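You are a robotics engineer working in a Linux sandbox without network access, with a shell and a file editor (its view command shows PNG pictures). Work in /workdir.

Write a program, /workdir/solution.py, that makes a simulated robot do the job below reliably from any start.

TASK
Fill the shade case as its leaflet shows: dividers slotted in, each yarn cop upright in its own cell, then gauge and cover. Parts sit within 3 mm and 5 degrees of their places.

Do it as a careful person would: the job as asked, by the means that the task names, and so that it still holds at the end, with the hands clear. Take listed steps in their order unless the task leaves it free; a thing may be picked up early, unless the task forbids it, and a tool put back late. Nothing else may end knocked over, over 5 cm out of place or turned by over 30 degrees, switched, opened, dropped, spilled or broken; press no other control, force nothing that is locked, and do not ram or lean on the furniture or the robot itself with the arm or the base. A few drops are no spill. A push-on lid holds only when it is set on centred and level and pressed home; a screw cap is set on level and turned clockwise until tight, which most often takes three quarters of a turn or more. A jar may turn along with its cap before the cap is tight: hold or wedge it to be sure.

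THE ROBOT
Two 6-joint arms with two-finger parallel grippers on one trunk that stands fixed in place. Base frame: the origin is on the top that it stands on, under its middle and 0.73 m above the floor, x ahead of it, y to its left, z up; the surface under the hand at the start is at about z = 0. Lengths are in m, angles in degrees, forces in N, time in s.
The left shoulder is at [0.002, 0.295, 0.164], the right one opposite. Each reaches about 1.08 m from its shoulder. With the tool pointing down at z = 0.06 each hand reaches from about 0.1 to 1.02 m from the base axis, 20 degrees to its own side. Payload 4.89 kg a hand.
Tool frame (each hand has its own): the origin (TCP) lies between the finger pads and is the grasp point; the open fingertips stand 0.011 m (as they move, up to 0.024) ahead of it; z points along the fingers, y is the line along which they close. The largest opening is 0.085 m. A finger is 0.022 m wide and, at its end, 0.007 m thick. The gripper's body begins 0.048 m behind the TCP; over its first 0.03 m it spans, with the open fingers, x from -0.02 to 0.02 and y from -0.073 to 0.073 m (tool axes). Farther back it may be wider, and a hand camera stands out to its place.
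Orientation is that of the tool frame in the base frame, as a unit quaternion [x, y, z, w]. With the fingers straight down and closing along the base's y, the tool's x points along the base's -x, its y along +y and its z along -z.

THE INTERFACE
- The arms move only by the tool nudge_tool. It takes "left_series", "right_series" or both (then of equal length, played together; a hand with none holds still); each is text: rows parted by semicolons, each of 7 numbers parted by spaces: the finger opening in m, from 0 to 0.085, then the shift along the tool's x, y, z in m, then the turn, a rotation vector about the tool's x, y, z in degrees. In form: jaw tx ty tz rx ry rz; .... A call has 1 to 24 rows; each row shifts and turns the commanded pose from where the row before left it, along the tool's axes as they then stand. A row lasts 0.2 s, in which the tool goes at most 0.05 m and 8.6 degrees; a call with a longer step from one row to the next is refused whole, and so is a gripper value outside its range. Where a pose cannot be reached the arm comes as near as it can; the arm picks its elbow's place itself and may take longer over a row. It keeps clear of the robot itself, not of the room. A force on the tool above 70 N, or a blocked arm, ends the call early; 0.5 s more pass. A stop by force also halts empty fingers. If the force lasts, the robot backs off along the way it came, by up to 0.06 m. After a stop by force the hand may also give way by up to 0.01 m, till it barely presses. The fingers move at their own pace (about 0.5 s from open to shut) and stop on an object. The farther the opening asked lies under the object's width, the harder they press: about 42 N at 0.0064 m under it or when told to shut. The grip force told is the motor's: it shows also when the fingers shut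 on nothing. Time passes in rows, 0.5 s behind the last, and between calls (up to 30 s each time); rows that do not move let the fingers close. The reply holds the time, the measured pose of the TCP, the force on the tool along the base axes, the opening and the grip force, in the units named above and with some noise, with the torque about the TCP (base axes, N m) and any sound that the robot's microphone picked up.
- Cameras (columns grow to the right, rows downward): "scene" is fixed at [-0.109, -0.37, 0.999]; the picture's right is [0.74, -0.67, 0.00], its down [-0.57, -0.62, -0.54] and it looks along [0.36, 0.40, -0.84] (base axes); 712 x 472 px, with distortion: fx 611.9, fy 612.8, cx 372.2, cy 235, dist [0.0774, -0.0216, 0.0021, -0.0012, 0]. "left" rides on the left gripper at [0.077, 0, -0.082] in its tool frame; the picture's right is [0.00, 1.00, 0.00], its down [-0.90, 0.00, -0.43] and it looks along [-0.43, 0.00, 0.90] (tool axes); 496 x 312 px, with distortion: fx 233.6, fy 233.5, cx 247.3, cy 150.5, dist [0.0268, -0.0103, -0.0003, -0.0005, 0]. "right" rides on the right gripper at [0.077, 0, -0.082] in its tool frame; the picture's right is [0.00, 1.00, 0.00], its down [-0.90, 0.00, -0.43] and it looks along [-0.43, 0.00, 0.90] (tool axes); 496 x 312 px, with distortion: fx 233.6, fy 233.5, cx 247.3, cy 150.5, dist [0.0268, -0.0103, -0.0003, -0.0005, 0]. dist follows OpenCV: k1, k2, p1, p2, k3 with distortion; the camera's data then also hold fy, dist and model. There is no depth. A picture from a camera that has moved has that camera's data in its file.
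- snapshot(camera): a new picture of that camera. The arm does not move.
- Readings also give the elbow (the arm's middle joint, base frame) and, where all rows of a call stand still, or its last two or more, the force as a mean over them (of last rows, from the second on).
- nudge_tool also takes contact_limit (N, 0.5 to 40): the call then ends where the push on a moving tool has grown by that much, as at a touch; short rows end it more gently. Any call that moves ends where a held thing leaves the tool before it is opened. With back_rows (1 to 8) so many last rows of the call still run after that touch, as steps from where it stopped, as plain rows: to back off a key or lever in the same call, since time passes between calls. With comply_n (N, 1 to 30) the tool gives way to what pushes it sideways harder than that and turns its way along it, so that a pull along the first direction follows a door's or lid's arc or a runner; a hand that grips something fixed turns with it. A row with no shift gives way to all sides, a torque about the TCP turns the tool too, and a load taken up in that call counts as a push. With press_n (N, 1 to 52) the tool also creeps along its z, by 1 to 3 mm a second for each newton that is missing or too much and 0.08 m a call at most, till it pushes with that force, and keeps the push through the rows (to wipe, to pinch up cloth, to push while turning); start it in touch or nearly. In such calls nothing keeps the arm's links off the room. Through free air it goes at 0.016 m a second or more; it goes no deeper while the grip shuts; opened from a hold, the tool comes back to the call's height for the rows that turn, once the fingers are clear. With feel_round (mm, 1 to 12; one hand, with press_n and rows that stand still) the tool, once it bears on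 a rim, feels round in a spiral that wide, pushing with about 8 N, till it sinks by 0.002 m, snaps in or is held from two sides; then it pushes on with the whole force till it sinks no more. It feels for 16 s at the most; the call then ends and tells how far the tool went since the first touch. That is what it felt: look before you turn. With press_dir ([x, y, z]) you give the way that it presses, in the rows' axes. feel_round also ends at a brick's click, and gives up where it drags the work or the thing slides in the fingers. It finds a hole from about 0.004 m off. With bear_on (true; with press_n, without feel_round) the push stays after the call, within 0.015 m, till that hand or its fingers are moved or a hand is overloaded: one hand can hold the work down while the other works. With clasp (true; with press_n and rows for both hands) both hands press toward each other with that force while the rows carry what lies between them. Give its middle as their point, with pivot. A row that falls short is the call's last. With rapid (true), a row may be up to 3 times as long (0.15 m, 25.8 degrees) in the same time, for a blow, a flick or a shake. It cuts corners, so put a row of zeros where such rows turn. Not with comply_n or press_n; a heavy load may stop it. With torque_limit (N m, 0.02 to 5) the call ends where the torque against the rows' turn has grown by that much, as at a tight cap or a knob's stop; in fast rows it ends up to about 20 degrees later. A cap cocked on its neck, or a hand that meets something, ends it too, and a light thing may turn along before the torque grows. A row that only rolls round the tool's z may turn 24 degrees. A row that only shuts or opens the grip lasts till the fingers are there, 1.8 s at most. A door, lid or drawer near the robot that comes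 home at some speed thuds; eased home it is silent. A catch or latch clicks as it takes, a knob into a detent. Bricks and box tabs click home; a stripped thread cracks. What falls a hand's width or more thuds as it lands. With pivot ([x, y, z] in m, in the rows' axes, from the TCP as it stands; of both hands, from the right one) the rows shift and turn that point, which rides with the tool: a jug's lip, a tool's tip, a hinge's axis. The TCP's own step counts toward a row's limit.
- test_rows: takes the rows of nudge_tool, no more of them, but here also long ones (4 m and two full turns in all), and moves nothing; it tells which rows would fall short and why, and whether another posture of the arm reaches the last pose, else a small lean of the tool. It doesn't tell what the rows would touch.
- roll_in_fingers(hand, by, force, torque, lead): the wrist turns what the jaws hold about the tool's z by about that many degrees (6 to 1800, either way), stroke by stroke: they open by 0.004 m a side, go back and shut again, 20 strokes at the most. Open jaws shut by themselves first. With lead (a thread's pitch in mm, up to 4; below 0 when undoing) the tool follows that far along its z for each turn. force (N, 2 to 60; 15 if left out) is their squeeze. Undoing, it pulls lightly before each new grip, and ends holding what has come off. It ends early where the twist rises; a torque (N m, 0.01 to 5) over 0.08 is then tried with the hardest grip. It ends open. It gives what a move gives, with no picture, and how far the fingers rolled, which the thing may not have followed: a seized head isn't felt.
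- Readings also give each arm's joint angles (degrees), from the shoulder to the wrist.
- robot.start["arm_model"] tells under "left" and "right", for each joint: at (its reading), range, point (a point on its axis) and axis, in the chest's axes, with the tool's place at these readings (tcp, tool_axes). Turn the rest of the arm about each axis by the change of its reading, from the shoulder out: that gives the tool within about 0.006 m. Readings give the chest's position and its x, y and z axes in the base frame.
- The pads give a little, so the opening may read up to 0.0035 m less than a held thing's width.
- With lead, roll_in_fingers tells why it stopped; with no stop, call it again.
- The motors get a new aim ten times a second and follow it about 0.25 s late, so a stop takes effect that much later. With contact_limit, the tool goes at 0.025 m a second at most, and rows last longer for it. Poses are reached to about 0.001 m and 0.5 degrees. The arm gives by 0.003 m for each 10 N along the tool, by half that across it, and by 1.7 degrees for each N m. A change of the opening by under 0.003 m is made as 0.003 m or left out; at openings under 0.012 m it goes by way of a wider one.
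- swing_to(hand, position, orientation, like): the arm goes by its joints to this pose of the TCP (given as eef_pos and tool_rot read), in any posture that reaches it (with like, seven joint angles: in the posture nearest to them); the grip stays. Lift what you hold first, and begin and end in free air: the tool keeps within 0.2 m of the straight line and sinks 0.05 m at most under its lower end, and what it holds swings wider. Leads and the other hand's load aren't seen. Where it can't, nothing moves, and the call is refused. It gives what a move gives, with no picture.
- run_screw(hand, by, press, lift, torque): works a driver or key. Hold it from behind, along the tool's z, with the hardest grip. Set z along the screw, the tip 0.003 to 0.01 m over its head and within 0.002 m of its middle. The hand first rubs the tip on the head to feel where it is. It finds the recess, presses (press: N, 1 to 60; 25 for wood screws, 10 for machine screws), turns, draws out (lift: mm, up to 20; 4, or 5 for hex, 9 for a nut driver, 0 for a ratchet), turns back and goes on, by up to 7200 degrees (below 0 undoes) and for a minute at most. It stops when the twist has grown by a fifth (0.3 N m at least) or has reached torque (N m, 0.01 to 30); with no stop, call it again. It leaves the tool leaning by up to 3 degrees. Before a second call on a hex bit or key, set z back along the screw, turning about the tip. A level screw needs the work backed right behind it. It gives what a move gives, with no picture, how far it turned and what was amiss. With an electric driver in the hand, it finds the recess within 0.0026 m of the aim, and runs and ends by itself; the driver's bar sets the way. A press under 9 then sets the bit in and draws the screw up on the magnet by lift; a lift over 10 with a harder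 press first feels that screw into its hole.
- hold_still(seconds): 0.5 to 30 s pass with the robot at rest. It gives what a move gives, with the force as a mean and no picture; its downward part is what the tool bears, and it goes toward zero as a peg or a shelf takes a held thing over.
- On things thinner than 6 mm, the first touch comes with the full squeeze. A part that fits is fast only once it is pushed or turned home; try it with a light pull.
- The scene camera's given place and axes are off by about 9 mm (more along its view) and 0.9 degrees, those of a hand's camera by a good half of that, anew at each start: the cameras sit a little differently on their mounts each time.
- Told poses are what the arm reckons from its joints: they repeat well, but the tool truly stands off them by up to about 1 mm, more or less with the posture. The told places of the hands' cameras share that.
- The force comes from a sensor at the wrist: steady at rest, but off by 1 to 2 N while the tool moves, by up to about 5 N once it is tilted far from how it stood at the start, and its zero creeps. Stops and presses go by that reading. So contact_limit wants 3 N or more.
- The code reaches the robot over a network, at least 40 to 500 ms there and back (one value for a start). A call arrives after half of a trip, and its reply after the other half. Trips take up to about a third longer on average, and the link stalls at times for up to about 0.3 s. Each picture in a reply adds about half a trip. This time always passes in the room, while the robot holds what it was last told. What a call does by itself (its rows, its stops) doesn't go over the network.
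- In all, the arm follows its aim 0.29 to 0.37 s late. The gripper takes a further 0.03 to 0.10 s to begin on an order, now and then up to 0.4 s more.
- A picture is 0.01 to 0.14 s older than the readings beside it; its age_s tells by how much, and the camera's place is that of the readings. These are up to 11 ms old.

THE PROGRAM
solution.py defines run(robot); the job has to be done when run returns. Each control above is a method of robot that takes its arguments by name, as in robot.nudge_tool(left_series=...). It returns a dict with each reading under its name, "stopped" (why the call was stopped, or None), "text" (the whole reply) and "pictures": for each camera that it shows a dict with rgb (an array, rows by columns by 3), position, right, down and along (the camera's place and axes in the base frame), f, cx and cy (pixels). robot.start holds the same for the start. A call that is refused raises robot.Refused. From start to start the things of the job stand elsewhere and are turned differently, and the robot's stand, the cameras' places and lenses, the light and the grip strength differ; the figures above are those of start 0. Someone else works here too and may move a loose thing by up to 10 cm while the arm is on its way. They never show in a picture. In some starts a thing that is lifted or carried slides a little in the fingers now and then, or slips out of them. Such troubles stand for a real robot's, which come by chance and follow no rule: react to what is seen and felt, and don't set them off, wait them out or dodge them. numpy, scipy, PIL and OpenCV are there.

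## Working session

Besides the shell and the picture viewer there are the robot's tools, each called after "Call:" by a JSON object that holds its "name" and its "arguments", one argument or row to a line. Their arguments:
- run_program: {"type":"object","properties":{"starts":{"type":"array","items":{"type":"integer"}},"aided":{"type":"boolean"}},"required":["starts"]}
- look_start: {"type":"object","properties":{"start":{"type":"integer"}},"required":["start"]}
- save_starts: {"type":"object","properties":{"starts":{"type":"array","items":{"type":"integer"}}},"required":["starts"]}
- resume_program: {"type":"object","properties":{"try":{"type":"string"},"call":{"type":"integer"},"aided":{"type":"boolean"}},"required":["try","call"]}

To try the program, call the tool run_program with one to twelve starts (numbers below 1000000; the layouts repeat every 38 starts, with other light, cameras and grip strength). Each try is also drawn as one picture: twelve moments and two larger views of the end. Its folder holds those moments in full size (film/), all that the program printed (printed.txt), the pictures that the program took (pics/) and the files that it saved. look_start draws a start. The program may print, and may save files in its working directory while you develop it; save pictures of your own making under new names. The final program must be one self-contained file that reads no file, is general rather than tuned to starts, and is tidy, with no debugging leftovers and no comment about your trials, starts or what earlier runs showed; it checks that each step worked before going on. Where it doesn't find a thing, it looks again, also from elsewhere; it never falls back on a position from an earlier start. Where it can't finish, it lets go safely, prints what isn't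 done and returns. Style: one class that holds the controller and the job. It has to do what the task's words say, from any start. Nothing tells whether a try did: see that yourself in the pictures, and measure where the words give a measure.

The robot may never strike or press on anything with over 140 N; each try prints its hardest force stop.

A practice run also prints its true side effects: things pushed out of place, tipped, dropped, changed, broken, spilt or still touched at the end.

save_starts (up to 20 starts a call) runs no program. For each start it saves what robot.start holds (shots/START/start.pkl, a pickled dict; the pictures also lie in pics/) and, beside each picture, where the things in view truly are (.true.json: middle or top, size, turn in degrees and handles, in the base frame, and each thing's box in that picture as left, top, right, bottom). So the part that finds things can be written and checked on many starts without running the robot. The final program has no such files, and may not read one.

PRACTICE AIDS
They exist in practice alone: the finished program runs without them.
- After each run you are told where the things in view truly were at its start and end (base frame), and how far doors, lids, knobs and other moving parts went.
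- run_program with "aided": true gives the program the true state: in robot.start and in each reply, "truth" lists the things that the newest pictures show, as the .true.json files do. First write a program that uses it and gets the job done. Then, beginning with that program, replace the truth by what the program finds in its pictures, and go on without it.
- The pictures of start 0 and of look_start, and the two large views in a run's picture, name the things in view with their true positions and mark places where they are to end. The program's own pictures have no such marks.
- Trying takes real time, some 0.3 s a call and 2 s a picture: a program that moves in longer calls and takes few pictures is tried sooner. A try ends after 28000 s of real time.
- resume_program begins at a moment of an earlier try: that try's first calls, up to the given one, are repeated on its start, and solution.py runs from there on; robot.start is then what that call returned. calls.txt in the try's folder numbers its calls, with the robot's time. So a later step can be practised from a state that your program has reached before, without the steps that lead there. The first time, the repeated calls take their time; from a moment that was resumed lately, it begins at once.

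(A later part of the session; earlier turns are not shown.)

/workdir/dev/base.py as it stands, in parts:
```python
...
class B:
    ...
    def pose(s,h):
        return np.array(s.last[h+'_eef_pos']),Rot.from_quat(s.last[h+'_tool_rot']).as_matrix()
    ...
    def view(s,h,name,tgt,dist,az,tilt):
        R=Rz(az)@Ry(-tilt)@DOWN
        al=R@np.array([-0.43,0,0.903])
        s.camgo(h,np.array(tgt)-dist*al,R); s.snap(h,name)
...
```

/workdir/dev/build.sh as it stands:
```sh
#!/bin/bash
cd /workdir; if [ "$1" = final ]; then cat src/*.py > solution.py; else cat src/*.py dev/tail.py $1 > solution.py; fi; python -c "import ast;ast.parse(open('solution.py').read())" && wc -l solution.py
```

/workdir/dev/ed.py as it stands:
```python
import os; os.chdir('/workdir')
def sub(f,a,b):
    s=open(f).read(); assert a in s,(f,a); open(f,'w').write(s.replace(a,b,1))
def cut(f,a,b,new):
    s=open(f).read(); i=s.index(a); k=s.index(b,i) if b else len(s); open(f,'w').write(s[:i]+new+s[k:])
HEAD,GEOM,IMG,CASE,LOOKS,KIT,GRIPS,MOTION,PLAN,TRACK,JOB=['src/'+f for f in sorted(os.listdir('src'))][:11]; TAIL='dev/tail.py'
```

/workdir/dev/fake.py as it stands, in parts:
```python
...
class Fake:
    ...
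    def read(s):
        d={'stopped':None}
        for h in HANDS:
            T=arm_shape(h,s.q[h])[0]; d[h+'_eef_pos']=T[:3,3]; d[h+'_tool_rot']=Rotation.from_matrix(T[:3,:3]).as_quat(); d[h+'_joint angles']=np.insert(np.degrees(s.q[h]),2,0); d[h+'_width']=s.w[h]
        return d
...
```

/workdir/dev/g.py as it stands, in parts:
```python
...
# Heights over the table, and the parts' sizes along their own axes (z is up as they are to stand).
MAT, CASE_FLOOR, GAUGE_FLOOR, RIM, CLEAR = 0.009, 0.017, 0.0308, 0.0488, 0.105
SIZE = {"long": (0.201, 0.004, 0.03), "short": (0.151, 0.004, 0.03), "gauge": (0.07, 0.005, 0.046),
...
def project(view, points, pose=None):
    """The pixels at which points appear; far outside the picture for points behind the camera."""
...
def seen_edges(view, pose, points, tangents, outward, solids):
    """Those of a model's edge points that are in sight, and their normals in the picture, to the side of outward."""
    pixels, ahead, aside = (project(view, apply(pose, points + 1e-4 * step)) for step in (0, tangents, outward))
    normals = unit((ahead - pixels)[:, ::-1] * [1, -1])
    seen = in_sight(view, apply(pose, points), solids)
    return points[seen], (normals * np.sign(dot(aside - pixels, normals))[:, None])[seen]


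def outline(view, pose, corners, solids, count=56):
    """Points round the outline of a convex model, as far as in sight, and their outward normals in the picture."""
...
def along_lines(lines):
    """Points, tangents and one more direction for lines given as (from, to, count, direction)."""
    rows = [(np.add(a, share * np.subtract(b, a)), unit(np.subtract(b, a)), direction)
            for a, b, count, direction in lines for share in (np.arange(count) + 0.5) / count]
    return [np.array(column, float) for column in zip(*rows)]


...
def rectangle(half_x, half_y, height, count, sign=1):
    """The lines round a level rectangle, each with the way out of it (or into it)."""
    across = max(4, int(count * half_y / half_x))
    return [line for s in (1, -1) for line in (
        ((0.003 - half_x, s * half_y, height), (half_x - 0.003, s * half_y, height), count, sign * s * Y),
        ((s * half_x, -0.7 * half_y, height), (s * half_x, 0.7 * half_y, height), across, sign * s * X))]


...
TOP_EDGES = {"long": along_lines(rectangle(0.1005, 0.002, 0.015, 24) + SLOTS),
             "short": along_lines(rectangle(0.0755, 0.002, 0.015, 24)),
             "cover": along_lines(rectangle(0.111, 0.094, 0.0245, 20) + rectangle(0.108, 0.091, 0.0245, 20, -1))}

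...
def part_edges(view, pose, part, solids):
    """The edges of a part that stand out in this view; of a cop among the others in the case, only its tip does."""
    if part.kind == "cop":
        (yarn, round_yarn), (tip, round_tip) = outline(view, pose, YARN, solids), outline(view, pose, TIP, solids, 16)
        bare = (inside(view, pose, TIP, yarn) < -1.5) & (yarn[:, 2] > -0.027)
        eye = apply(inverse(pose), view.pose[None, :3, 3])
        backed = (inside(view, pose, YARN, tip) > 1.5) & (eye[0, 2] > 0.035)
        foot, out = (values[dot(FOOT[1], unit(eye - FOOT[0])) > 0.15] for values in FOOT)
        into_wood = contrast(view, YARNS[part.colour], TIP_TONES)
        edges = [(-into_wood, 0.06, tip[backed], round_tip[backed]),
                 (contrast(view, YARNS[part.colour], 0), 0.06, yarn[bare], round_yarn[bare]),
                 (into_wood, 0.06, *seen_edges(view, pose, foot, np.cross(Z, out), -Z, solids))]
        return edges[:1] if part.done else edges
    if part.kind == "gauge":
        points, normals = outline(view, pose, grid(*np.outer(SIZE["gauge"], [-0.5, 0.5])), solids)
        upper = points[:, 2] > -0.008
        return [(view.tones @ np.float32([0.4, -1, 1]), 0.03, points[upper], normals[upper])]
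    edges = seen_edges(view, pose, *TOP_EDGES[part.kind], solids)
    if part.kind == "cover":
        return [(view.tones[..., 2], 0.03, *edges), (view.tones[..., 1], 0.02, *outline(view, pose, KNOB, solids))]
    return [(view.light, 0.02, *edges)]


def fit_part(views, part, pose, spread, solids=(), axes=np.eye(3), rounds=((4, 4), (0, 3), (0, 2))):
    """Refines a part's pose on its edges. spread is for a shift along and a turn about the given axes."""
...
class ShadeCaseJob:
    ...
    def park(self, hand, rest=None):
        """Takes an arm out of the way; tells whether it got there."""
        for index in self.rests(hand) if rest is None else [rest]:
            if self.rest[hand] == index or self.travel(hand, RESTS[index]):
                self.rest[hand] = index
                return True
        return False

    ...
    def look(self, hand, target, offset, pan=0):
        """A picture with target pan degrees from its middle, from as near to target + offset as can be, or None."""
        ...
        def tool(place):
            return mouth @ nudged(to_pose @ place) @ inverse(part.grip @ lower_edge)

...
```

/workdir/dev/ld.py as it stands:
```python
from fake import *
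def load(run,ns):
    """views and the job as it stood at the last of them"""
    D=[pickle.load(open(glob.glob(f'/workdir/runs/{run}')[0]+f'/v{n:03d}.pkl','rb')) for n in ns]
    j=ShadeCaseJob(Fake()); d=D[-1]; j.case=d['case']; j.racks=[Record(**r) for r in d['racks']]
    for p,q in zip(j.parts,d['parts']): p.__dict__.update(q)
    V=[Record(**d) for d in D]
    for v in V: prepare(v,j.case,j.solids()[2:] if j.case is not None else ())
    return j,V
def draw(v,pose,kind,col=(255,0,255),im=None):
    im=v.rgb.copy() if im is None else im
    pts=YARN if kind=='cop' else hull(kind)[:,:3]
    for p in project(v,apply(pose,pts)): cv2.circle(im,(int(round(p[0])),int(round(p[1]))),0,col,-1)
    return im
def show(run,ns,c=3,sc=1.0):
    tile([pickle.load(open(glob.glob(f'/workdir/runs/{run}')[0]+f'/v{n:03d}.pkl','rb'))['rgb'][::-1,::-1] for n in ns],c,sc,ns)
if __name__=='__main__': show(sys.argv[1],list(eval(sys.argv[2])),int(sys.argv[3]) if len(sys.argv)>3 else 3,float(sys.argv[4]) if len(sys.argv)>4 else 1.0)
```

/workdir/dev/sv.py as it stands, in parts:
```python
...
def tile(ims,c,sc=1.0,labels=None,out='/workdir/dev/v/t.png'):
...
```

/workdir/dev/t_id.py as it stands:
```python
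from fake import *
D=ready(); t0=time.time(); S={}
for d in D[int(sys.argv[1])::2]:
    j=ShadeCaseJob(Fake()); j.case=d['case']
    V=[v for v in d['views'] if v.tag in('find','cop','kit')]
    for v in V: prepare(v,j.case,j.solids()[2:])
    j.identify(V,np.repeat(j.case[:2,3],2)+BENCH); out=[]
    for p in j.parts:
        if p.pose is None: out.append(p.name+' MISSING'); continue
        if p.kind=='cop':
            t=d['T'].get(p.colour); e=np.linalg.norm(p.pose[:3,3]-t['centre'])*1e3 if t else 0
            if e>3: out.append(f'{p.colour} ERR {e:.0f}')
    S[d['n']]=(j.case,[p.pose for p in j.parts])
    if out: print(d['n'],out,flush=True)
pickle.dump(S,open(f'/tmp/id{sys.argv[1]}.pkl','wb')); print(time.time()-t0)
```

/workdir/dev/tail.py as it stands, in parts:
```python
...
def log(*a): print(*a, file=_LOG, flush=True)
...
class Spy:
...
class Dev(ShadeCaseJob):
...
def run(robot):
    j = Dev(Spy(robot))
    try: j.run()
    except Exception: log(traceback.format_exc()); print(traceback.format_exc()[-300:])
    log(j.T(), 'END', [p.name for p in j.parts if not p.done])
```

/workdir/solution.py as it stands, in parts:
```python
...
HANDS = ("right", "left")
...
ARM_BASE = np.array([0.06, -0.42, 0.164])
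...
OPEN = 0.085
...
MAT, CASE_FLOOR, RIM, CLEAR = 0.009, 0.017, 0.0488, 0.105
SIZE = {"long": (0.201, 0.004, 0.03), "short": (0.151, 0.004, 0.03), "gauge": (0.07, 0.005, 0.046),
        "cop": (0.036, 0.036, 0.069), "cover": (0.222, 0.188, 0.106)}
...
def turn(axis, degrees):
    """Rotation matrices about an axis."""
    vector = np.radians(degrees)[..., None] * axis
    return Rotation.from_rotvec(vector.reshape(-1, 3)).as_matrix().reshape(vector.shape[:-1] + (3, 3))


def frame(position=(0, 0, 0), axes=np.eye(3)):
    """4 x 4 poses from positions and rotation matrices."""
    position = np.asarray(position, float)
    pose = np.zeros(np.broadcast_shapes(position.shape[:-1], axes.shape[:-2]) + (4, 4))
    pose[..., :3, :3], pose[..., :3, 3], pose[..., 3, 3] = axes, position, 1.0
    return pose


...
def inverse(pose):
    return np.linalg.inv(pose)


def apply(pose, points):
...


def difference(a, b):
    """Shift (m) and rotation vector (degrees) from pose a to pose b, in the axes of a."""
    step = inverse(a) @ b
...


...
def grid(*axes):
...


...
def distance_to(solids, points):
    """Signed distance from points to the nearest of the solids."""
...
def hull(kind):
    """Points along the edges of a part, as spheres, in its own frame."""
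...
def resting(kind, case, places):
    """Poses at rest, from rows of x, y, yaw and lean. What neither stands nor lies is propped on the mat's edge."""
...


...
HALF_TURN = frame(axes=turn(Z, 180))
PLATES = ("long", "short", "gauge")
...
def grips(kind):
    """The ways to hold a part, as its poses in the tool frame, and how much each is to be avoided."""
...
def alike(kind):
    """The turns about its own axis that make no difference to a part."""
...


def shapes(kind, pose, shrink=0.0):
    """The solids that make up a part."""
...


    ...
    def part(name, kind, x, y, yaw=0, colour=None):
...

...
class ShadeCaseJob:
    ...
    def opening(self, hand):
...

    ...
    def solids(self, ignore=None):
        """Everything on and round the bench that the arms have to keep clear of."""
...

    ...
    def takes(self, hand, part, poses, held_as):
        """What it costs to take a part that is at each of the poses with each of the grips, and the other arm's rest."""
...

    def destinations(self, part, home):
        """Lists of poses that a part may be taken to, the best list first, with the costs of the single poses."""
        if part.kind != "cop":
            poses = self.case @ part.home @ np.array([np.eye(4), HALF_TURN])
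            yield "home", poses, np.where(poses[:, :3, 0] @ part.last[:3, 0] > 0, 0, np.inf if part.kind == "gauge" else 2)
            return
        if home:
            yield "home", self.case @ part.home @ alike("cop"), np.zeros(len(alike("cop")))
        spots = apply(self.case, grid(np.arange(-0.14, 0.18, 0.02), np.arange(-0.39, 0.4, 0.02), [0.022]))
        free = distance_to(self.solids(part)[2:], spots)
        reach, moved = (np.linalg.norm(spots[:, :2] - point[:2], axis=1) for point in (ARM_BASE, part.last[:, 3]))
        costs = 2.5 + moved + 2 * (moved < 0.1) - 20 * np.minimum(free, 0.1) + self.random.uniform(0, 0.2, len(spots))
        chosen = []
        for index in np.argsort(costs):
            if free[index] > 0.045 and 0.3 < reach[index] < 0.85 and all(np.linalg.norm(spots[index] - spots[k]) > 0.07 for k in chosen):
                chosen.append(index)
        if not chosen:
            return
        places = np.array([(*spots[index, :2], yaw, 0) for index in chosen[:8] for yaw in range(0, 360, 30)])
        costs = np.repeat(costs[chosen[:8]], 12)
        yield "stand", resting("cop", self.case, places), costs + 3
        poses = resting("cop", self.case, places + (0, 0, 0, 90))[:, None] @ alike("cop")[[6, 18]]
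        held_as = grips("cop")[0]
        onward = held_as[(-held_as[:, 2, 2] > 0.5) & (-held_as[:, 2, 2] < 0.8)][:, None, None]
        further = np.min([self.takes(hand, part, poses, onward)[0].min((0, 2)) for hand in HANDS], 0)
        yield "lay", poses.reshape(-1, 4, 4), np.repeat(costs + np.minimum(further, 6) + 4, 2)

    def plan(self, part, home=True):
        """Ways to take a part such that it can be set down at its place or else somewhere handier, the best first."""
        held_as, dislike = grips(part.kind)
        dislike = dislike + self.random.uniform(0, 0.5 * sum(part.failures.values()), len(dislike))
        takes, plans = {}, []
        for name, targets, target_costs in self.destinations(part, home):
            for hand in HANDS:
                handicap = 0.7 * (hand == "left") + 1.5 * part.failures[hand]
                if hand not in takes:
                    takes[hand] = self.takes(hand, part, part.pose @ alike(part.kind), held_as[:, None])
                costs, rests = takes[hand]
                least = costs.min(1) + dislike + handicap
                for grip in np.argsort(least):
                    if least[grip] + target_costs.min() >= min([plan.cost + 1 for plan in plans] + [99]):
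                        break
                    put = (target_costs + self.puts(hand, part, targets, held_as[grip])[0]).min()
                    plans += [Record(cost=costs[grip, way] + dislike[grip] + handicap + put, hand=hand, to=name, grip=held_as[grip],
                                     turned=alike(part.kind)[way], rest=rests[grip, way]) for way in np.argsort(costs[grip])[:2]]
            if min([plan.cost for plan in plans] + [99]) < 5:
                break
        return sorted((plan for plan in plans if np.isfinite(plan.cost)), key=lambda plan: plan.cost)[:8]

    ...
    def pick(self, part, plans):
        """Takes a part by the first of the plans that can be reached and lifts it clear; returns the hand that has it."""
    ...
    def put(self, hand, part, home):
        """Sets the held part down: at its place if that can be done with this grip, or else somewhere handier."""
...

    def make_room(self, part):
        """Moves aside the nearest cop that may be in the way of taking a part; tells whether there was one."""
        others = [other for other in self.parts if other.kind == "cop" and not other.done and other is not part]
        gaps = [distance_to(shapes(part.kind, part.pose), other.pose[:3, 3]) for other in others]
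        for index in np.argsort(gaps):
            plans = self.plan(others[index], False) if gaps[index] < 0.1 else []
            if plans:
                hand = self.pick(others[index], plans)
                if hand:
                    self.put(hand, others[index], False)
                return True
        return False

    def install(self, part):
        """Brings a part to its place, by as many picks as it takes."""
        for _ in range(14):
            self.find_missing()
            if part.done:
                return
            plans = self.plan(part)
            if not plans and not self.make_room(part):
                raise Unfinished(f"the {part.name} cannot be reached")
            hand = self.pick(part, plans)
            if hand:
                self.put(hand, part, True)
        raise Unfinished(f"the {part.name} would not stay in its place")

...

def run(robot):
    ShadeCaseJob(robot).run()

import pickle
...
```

```bash
cd /workdir/dev && python - <<'EOF'
from ed import *
cut(PLAN,"    def destinations","    def plan(self",'''    def destinations(self, part, home):
        """Lists of poses that a part may be taken to, the best list first, with the costs of the single poses."""
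        if part.kind == "cop":
            if home:
                yield "home", self.case @ part.home @ alike("cop"), np.zeros(len(alike("cop")))
            yield from self.bench_places(part)
        elif part.kind == "cover" and not home:
            yield self.cover_places(part)
        else:
            poses = self.case @ part.home @ np.array([np.eye(4), HALF_TURN])
            facing = poses[:, :3, 0] @ Y > 0 if part.kind == "gauge" else poses[:, :3, 0] @ part.last[:3, 0] > 0
            yield "home", poses, np.where(facing, 0, np.inf if part.kind == "gauge" else 2)

    def bench_places(self, part):
        """Free places on the bench to stand a cop on, then to lay it on such that it can be taken on from there."""
        spots = apply(self.case, grid(np.arange(-0.14, 0.18, 0.02), np.arange(-0.39, 0.4, 0.02), [0.022]))
        free = distance_to(self.solids(part)[2:], spots)
        reach, moved = (np.linalg.norm(spots[:, :2] - point[:2], axis=1) for point in (ARM_BASE, part.last[:, 3]))
        costs = 2.5 + moved + 2 * (moved < 0.1) - 20 * np.minimum(free, 0.1) + self.random.uniform(0, 0.2, len(spots))
        chosen = []
        for index in np.argsort(costs):
            if free[index] > 0.045 and 0.3 < reach[index] < 0.85 and all(np.linalg.norm(spots[index] - spots[k]) > 0.07 for k in chosen):
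                chosen.append(index)
        if not chosen:
            return
        places = np.array([(*spots[index, :2], yaw, 0) for index in chosen[:8] for yaw in range(0, 360, 30)])
        costs = np.repeat(costs[chosen[:8]], 12)
        yield "stand", resting("cop", self.case, places), costs + 3
        poses = resting("cop", self.case, places + (0, 0, 0, 90))[:, None] @ alike("cop")[[6, 18]]
        held_as = grips("cop")[0]
        onward = held_as[(-held_as[:, 2, 2] > 0.5) & (-held_as[:, 2, 2] < 0.8)][:, None, None]
        further = np.min([self.takes(hand, part, poses, onward)[0].min((0, 2)) for hand in HANDS], 0)
        yield "lay", poses.reshape(-1, 4, 4), np.repeat(costs + np.minimum(further, 6) + 4, 2)

    def cover_places(self, part):
        """Places on the mat, beside the case, where the cover stands well clear of everything."""
        places = grid(np.arange(-0.06, 0.3, 0.015), np.arange(0.24, 0.385, 0.015), np.arange(0, 360, 15))
        poses = self.case @ frame(np.c_[places[:, :2], np.full(len(places), MAT + SIZE["cover"][2] / 2)], turn(Z, places[:, 2]))
        loose = [other.pose[:3, 3] for other in self.parts if other.pose is not None and other is not part]
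        room = np.minimum(distance_to(self.solids(part)[2:], apply(poses, hull("cover")[::4, :3])).min(1) + 0.02,
                          distance_to(shapes("cover", np.eye(4)), apply(inverse(poses), np.array(loose))).min(1))
        shift, rotation = (np.linalg.norm(values, axis=1) for values in difference(part.last, poses))
        costs = np.where(room > 0.035, 60 * np.maximum(0.06 - room, 0) + 5 * shift + rotation / 90, np.inf)
        return "stand", poses[np.argsort(costs)[:30]], np.sort(costs)[:30]

''')
cut(JOB,"    def make_room","    def install",'''    def make_room(self, part):
        """Moves aside the nearest cop, or the cover, that may be in the way of taking a part; tells whether there was one."""
        others = [other for other in self.parts if other.kind not in PLATES and not other.done and other is not part]
        gaps = [distance_to(shapes(other.kind, other.pose), apply(part.pose, hull(part.kind)[:, :3])).min() for other in others]
        for index in np.argsort(gaps + self.random.uniform(0, 0.01, len(gaps))):
            plans = self.plan(others[index], False) if gaps[index] < 0.08 else []
            if plans:
                hand = self.pick(others[index], plans)
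                if hand:
                    self.put(hand, others[index], False)
                return True
        return False

''')
sub(TAIL,'''def run(robot):
    j = Dev(Spy(robot))
''','''SAVED = None
def run(robot):
    j = Dev(Spy(robot))
    if SAVED:
        import base64; d = pickle.loads(base64.b64decode(SAVED)); j.case, j.mount, j.racks = d['case'], d['mount'], [Record(**r) for r in d['racks']]
        for p, q in zip(j.parts, d['parts']): p.__dict__.update({k: v for k, v in q.items() if k != 'home'})
        j.calibrate = j.survey = lambda: None
        for h in HANDS: j.jaw[h] = min(j.opening(h), OPEN)
        if d['skip']:
            t = j.true_up; j.true_up = lambda: setattr(j, 'true_up', t)
''')
EOF
cat > resume.py <<'EOF'
# resume.py run view [skip first true_up]: builds solution.py with the job's state at that picture; prints the call
import sys,pickle,glob,base64,os,numpy as np
run,n=sys.argv[1],int(sys.argv[2]); L=lambda k:pickle.load(open(f'/workdir/runs/{run}/v{k:03d}.pkl','rb'))
d=L(n); mount={}
for k in range(n,11,-1):
    e=L(k); mount.setdefault(e['hand'],np.linalg.inv(e['told'])@e['pose'])
    if len(mount)==2: break
s=dict(case=d['case'],mount=mount,racks=d['racks'],parts=d['parts'],skip=len(sys.argv)>3)
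open('/workdir/dev/saved.py','w').write(f'SAVED = {base64.b64encode(pickle.dumps(s))!r}\n'+(open(os.environ['EXTRA']).read() if 'EXTRA' in os.environ else ''))
os.system('/workdir/dev/build.sh dev/saved.py')
print('held',d['held'],'call',[l.split()[0] for l in open(f'/workdir/runs/{run}/calls.txt') if 'snapshot' in l][n-1])
EOF
python resume.py 017_start9 106 skip; python - <<'EOF'
from ld import *
j,V=load('017_start9',[106]); g,c=j.parts[-2:]
print(len(j.plan(g))); t=time.time(); n,P,C=j.cover_places(c); print(time.time()-t,c.pose[:3,3],yaw(c.pose),P[0][:3,3],yaw(P[0]),C[:3]); print([(p.hand,p.cost) for p in j.plan(c,False)][:2])
EOF
```

```text
1811 solution.py
held None call 748
0
0.265430212020874 [0.49 0.41 0.06] 69.44000963518127 [0.49 0.41 0.06] 90.49534316281328 [0.27 0.31 0.38]
[('left', np.float64(1.084454477795767)), ('left', np.float64(1.3843409472991508))]
```

Call:
{"name": "resume_program", "arguments": {
  "try": "017_start9",
  "call": 748,
  "aided": true
}}

```text
start 9: the program ran to its end; ended at 1872 s after 135 calls; force stops 0; side effects: none; picture: runs/021_start9/film.png
truly, at the start (base frame, m): long divider middle [0.225, 0.32, 0.026], turned -90.0 degrees; long divider middle [0.275, 0.32, 0.026], turned -90.0 degrees; short divider middle [0.42, -0.12, 0.026], turned 0.0 degrees; short divider middle [0.42, -0.16, 0.026], turned 0.0 degrees; short divider middle [0.42, -0.2, 0.026], turned 0.0 degrees; red yarn cop middle [0.214, -0.199, 0.044], turned -171.0 degrees; pink yarn cop middle [0.131, 0.024, 0.018], turned 92.0 degrees; orange yarn cop middle [0.288, -0.106, 0.044], turned -2.0 degrees; yellow yarn cop middle [0.4, -0.444, 0.018], turned 1.0 degrees; green yarn cop middle [0.47, -0.276, 0.044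], turned 0.0 degrees; teal yarn cop middle [0.409, -0.28, 0.044], turned 24.0 degrees; blue yarn cop middle [0.128, -0.067, 0.018], turned 94.0 degrees; purple yarn cop middle [0.525, -0.375, 0.044], turned 66.0 degrees; white yarn cop middle [0.434, -0.339, 0.044], turned -90.0 degrees; grey yarn cop middle [0.52, -0.076, 0.044], turned 28.0 degrees; brown yarn cop middle [0.337, -0.35, 0.044], turned -78.0 degrees
truly, at the end (base frame, m): long divider middle [0.33, 0.04, 0.032], turned -90.0 degrees; long divider middle [0.38, 0.04, 0.032], turned -90.0 degrees; short divider middle [0.355, -0.01, 0.032], turned 0.0 degrees; short divider middle [0.355, 0.04, 0.032], turned 0.0 degrees; short divider middle [0.355, 0.091, 0.032], turned 0.0 degrees; red yarn cop middle [0.406, 0.115, 0.052], turned -179.0 degrees; pink yarn cop middle [0.406, 0.066, 0.052], turned 4.0 degrees; orange yarn cop middle [0.406, 0.016, 0.052], turned 10.0 degrees; yellow yarn cop middle [0.406, -0.034, 0.052], turned 95.0 degrees; green yarn cop middle [0.356, 0.115, 0.052], turned 33.0 degrees; teal yarn cop middle [0.357, 0.064, 0.052], turned 54.0 degrees; blue yarn cop middle [0.357, 0.015, 0.052], turned 171.0 degrees; purple yarn cop middle [0.356, -0.035, 0.052], turned 71.0 degrees; white yarn cop middle [0.305, 0.116, 0.052], turned -17.0 degrees; grey yarn cop middle [0.305, 0.065, 0.052], turned 43.0 degrees; brown yarn cop middle [0.307, 0.015, 0.052], turned 3.0 degrees
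The case is filled and covered.
```

```bash
cd /workdir && grep -v '^      \.' runs/021_start9/log.txt | cut -c1-200; ls runs/021_start9/film
```

```text
[0 0s] PLAN gauge [329.7 339.4  32.1] ['right home lean0 cost4.3'] cpu0.4
   confirm v1 gauge True sh0.82/51 moved [ 0.8 -2.2 -0. ] 
   pick right w4.7 lean0
   grip v2 True sh0.64/14 [0. 0. 0.] 0.0 
   slot True calls 33 [ 0.4 -0.9  2.9]
   verify v4 gauge False sh0.83/66 [1.2 0.7 2.7] 
[53 1703s] PLAN gauge [271.6  38.6  54.8] ['right home lean0 cost1.8'] cpu0.2
   confirm v5 gauge True sh0.91/32 moved [ 0.4  2.5 -0. ] 
   pick right w4.7 lean-0
   grip v6 True sh0.64/11 [0. 0. 0.] 0.0 
   slot True calls 30 [0.5 4.3 2.9]
   verify v8 gauge True sh0.80/64 [1.2 3.4 1.8] 
[111 1816s] MEASURE v13 case [0.6 1.1] red -0.0,-0.4 pin 0.2,1.0 ora 0.5,0.4 yel 0.8,0.4 gre 0.4,-0.1 tea 1.3,-0.8 blu 1.1,-0.1 pur 0.7,0.0 whi -0.4,0.8 gre 0.1,-0.6 bro 1.1,-0.1 bla 1.2,0.1
[111 1816s] PLAN cover [487.6 408.7  61.5] ['left home lean0 cost0.8'] cpu0.2
   confirm v14 cover True sh0.92/160 moved [ 1.2 -0.8 -0.1] 
   pick left w27.6 lean0
   grip v15 True sh0.75/115 [ 1.3  0.  -0.4] 0.1 
   down True [ 0.  -0.1  2.2]
   verify v16 cover True sh0.79/178 [ 1.8 -0.4  0.3] 
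[135 1872s] END []
00_0s.png
01_62s.png
02_109s.png
03_184s.png
04_291s.png
05_449s.png
06_621s.png
07_854s.png
08_1059s.png
09_1305s.png
10_1526s.png
11_1872s.png
```

View /workdir/runs/021_start9/film.png

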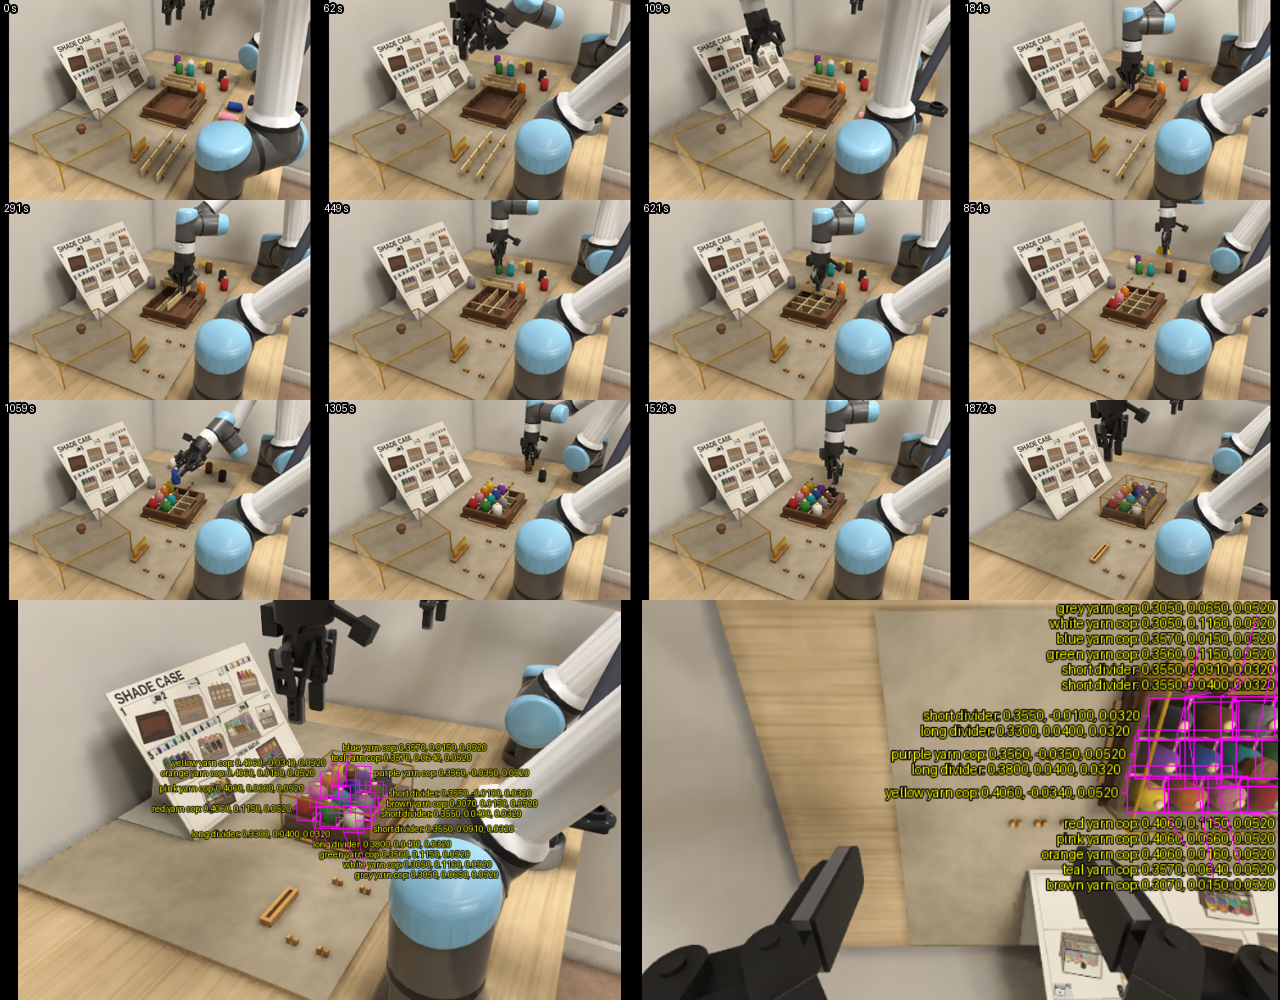

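```bash
cd /workdir/dev && cat > t_gv.py <<'EOF'
from ld import *
ims=[]
for n in (1,2,3,4,5,8):
    j,V=load('021_start9',[n]); v=V[0]; p=j.parts[-2]
    pose=p.pose if p.pose is not None else v.tool@p.grip
    f=fit_part([v],p,pose,[0.004,0.004,0.0003,0.002,0.002,0.06],j.solids(p)[2:],rounds=((8,4),(0,3),(0,2)))
    c=project(v,pose[None,:3,3])[0].astype(int); S=3
    im=cv2.resize(v.rgb,None,fx=S,fy=S,interpolation=cv2.INTER_CUBIC)
    for e in part_edges(v,f.pose,p,j.solids(p)[2:]):
        for q in project(v,apply(f.pose,e[2])): cv2.circle(im,tuple(np.round((q+.5)*S-.5).astype(int).tolist()),1,(255,0,255),-1)
    ims.append(np.pad(im,((200,200),(200,200),(0,0)))[c[1]*S:c[1]*S+400,c[0]*S:c[0]*S+400]); print(n,pose[:3,3]*1e3,f.pose[:3,3]*1e3,f.share,f.tried)
tile(ims,3,1)
EOF
python t_gv.py
```

```text
1 [329.71 339.38  32.13] [330.47 337.15  32.12] 0.8235294117647058 51
2 [271.53  38.24 126.32] [271.73  39.14 126.32] 0.5882352941176471 17
3 [270.83  37.04  55.02] [271.29  39.38  55.03] 0.8823529411764706 34
4 [270.83  37.04  55.02] [271.61  39.02  54.99] 0.875 32
5 [271.64  38.62  54.82] [272.07  41.13  54.81] 0.90625 32
8 [271.    42.23  55.01] [272.05  41.06  54.98] 0.8387096774193549 31
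```

View /workdir/dev/v/t.png

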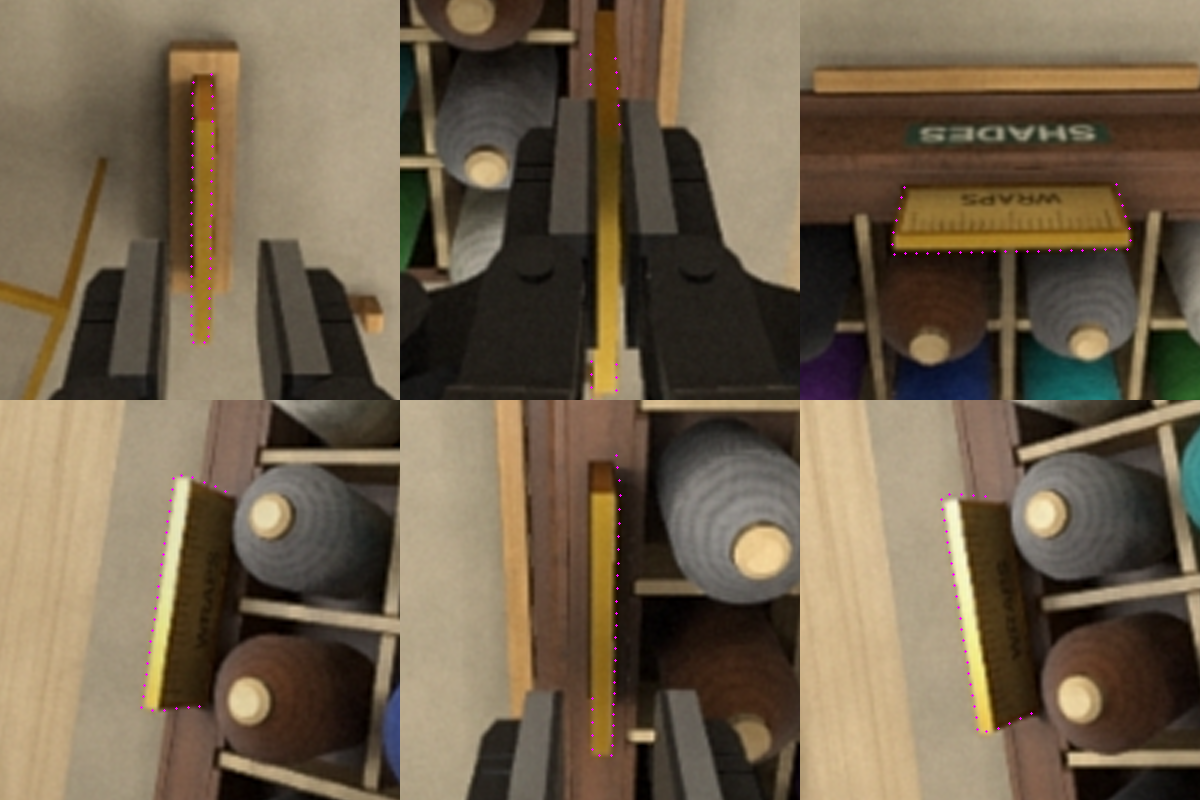

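```bash
cd /workdir/dev && python - <<'EOF'
from ed import *
sub(LOOKS,'''    if part.kind == "gauge":
        points, normals = outline(view, pose, grid(*np.outer(SIZE["gauge"], [-0.5, 0.5])), solids)
        upper = points[:, 2] > -0.008
        return [(view.tones @ np.float32([0.4, -1, 1]), 0.03, points[upper], normals[upper])]
    edges = seen_edges(view, pose, *TOP_EDGES[part.kind], solids)
''','''    edges = seen_edges(view, pose, *TOP_EDGES[part.kind], solids)
    if part.kind == "gauge":
        points, normals = outline(view, pose, grid(*np.outer(SIZE["gauge"], [-0.5, 0.5])), solids)
        upright = np.abs(points[:, 2] - 0.008) < 0.013
        brass = view.tones @ np.float32([0.6, -1, 1])
        return [(brass, 0.03, *edges), (brass, 0.03, points[upright], normals[upright])]
''')
sub(LOOKS,'''             "cover": along''','''             "gauge": along_lines(rectangle(0.035, 0.0025, 0.023, 12)),
             "cover": along''')
sub(PLAN,'''            facing = poses[:, :3, 0] @ Y > 0 if part.kind == "gauge" else poses[:, :3, 0] @ part.last[:3, 0] > 0
            yield "home", poses, np.where(facing, 0, np.inf if part.kind == "gauge" else 2)
''','''            yield "home", poses, 2.0 * (poses[:, :3, 0] @ part.last[:3, 0] < 0)
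''')
sub(HEAD,"0.017, 0.0308, 0.0488","0.017, 0.0315, 0.0488")
sub(TAIL,"    log(j.T(), 'END'",'''    if j.robot.truth and j.case is not None:
        T = {}
        for t, off in (((-0.2, -0.13, 0.05), (0, 0, 0.17)), ((-0.2, 0.13, 0.05), (0, 0, 0.17)), ((0, 0, 0.05), (0, 0, 0.3))):
            j.look('right', j.case[:3, 3] + t, off) or j.look('left', j.case[:3, 3] + t, off)
            T.update({(t['name'], tuple(np.round(t['centre'], 2)) if 'div' in t['name'] else 0): t for t in j.robot.truth})
        j.park('right'); j.park('left')
        c = [t for t in T.values() if t['name'] == 'shade case']
        if c:
            C = frame(np.array(c[0]['centre']) * [1, 1, 0], turn(Z, c[0]['yaw'] + 90)) @ frame(0.008 * X); out = []
            for p in j.parts:
                key = {'cop': f'{p.colour} yarn', 'long': 'long div', 'short': 'short div', 'gauge': 'gauge', 'cover': 'cover'}[p.kind]
                h = (C @ p.home)[:3, 3]; m = [t for t in T.values() if key in t['name']]
                t = min(m, key=lambda t: np.linalg.norm(h - t['centre'])) if m else None
                if t is None: out.append(p.name + ' unseen')
                elif p.kind in ('gauge', 'cover') or np.linalg.norm(h - t['centre']) > 0.0022 or t['tilt'] > 2:
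                    out.append(f"{p.name} {(t['centre'] - h) * 1e3} tilt{t['tilt']} yaw{t['yaw']}")
            log('AUDIT case', c[0]['centre'], c[0]['yaw'], (j.case - C)[:3, 3] * 1e3, f'{np.degrees(j.case[1, 0]):.2f}', *out)
    log(j.T(), 'END\'''')
EOF
python t_gv.py; python -c "import off"; (python t_id.py 0 > /tmp/a0 2>&1 & sleep 2; python t_id.py 1 > /tmp/a1 2>&1; wait); cat /tmp/a0 /tmp/a1; python - <<'EOF'
from fake import *
S={**pickle.load(open('/tmp/id0.pkl','rb')),**pickle.load(open('/tmp/id1.pkl','rb'))}
print(np.array([(inverse(C)@P[-2])[:2,3]*1e3 for C,P in S.values()]).T)
EOF
./build.sh
```

```text
1 [329.71 339.38  32.13] [330.32 337.76  32.09] 0.8947368421052632 38
2 [271.53  38.24 126.32] [271.94  33.23 126.23] 0.7142857142857143 21
3 [270.83  37.04  55.02] [269.99  39.57  55.  ] 0.875 40
4 [270.83  37.04  55.02] [272.28  38.91  54.95] 0.6923076923076923 39
5 [271.64  38.62  54.82] [271.47  40.77  54.77] 0.8888888888888888 36
8 [271.    42.23  55.01] [272.59  40.49  54.97] 0.5897435897435898 39
12 ['red ERR 3', 'gauge MISSING']
14 ['front long divider MISSING', 'brown ERR 3']
92.30675411224365
98.51211333274841
1828 solution.pyTraceback (most recent call last):
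  File "<stdin>", line 3, in <module>
ValueError: matmul: Input operand 1 does not have enough dimensions (has 0, gufunc core with signature (n?,k),(k,m?)->(n?,m?) requires 1)
```

```bash
cd /workdir/dev && python - <<'EOF'
from ed import *
sub(LOOKS,'''    edges = seen_edges(view, pose, *TOP_EDGES[part.kind], solids)
    if part.kind == "gauge":
        points, normals = outline(view, pose, grid(*np.outer(SIZE["gauge"], [-0.5, 0.5])), solids)
        upright = np.abs(points[:, 2] - 0.008) < 0.013
        brass = view.tones @ np.float32([0.6, -1, 1])
        return [(brass, 0.03, *edges), (brass, 0.03, points[upright], normals[upright])]
''','''    if part.kind == "gauge":
        points, normals = outline(view, pose, grid(*np.outer(SIZE["gauge"], [-0.5, 0.5])), solids, 80)
        upper = points[:, 2] > -0.008
        return [(view.tones @ np.float32([0.4, -1, 1]), 0.03, points[upper], normals[upper])]
    edges = seen_edges(view, pose, *TOP_EDGES[part.kind], solids)
''')
sub(LOOKS,'''             "gauge": along_lines(rectangle(0.035, 0.0025, 0.023, 12)),
''','')
EOF
python t_gv.py;  python -c "import off"; (python t_id.py 0 > /tmp/a0 2>&1 & sleep 2; python t_id.py 1 > /tmp/a1 2>&1; wait); cat /tmp/a0 /tmp/a1; ./build.sh
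```

```text
1 [329.71 339.38  32.13] [330.47 336.69  32.12] 0.7945205479452054 73
2 [271.53  38.24 126.32] [271.81  38.4  126.32] 0.7 20
3 [270.83  37.04  55.02] [271.31  39.53  55.03] 0.875 48
4 [270.83  37.04  55.02] [271.45  39.04  54.99] 0.8863636363636364 44
5 [271.64  38.62  54.82] [272.03  41.25  54.81] 0.8695652173913043 46
8 [271.    42.23  55.01] [271.7   40.14  54.97] 0.8863636363636364 44
12 ['red ERR 3']
14 ['front long divider MISSING', 'brown ERR 3']
90.47980403900146
94.83184218406677
1826 solution.py
```

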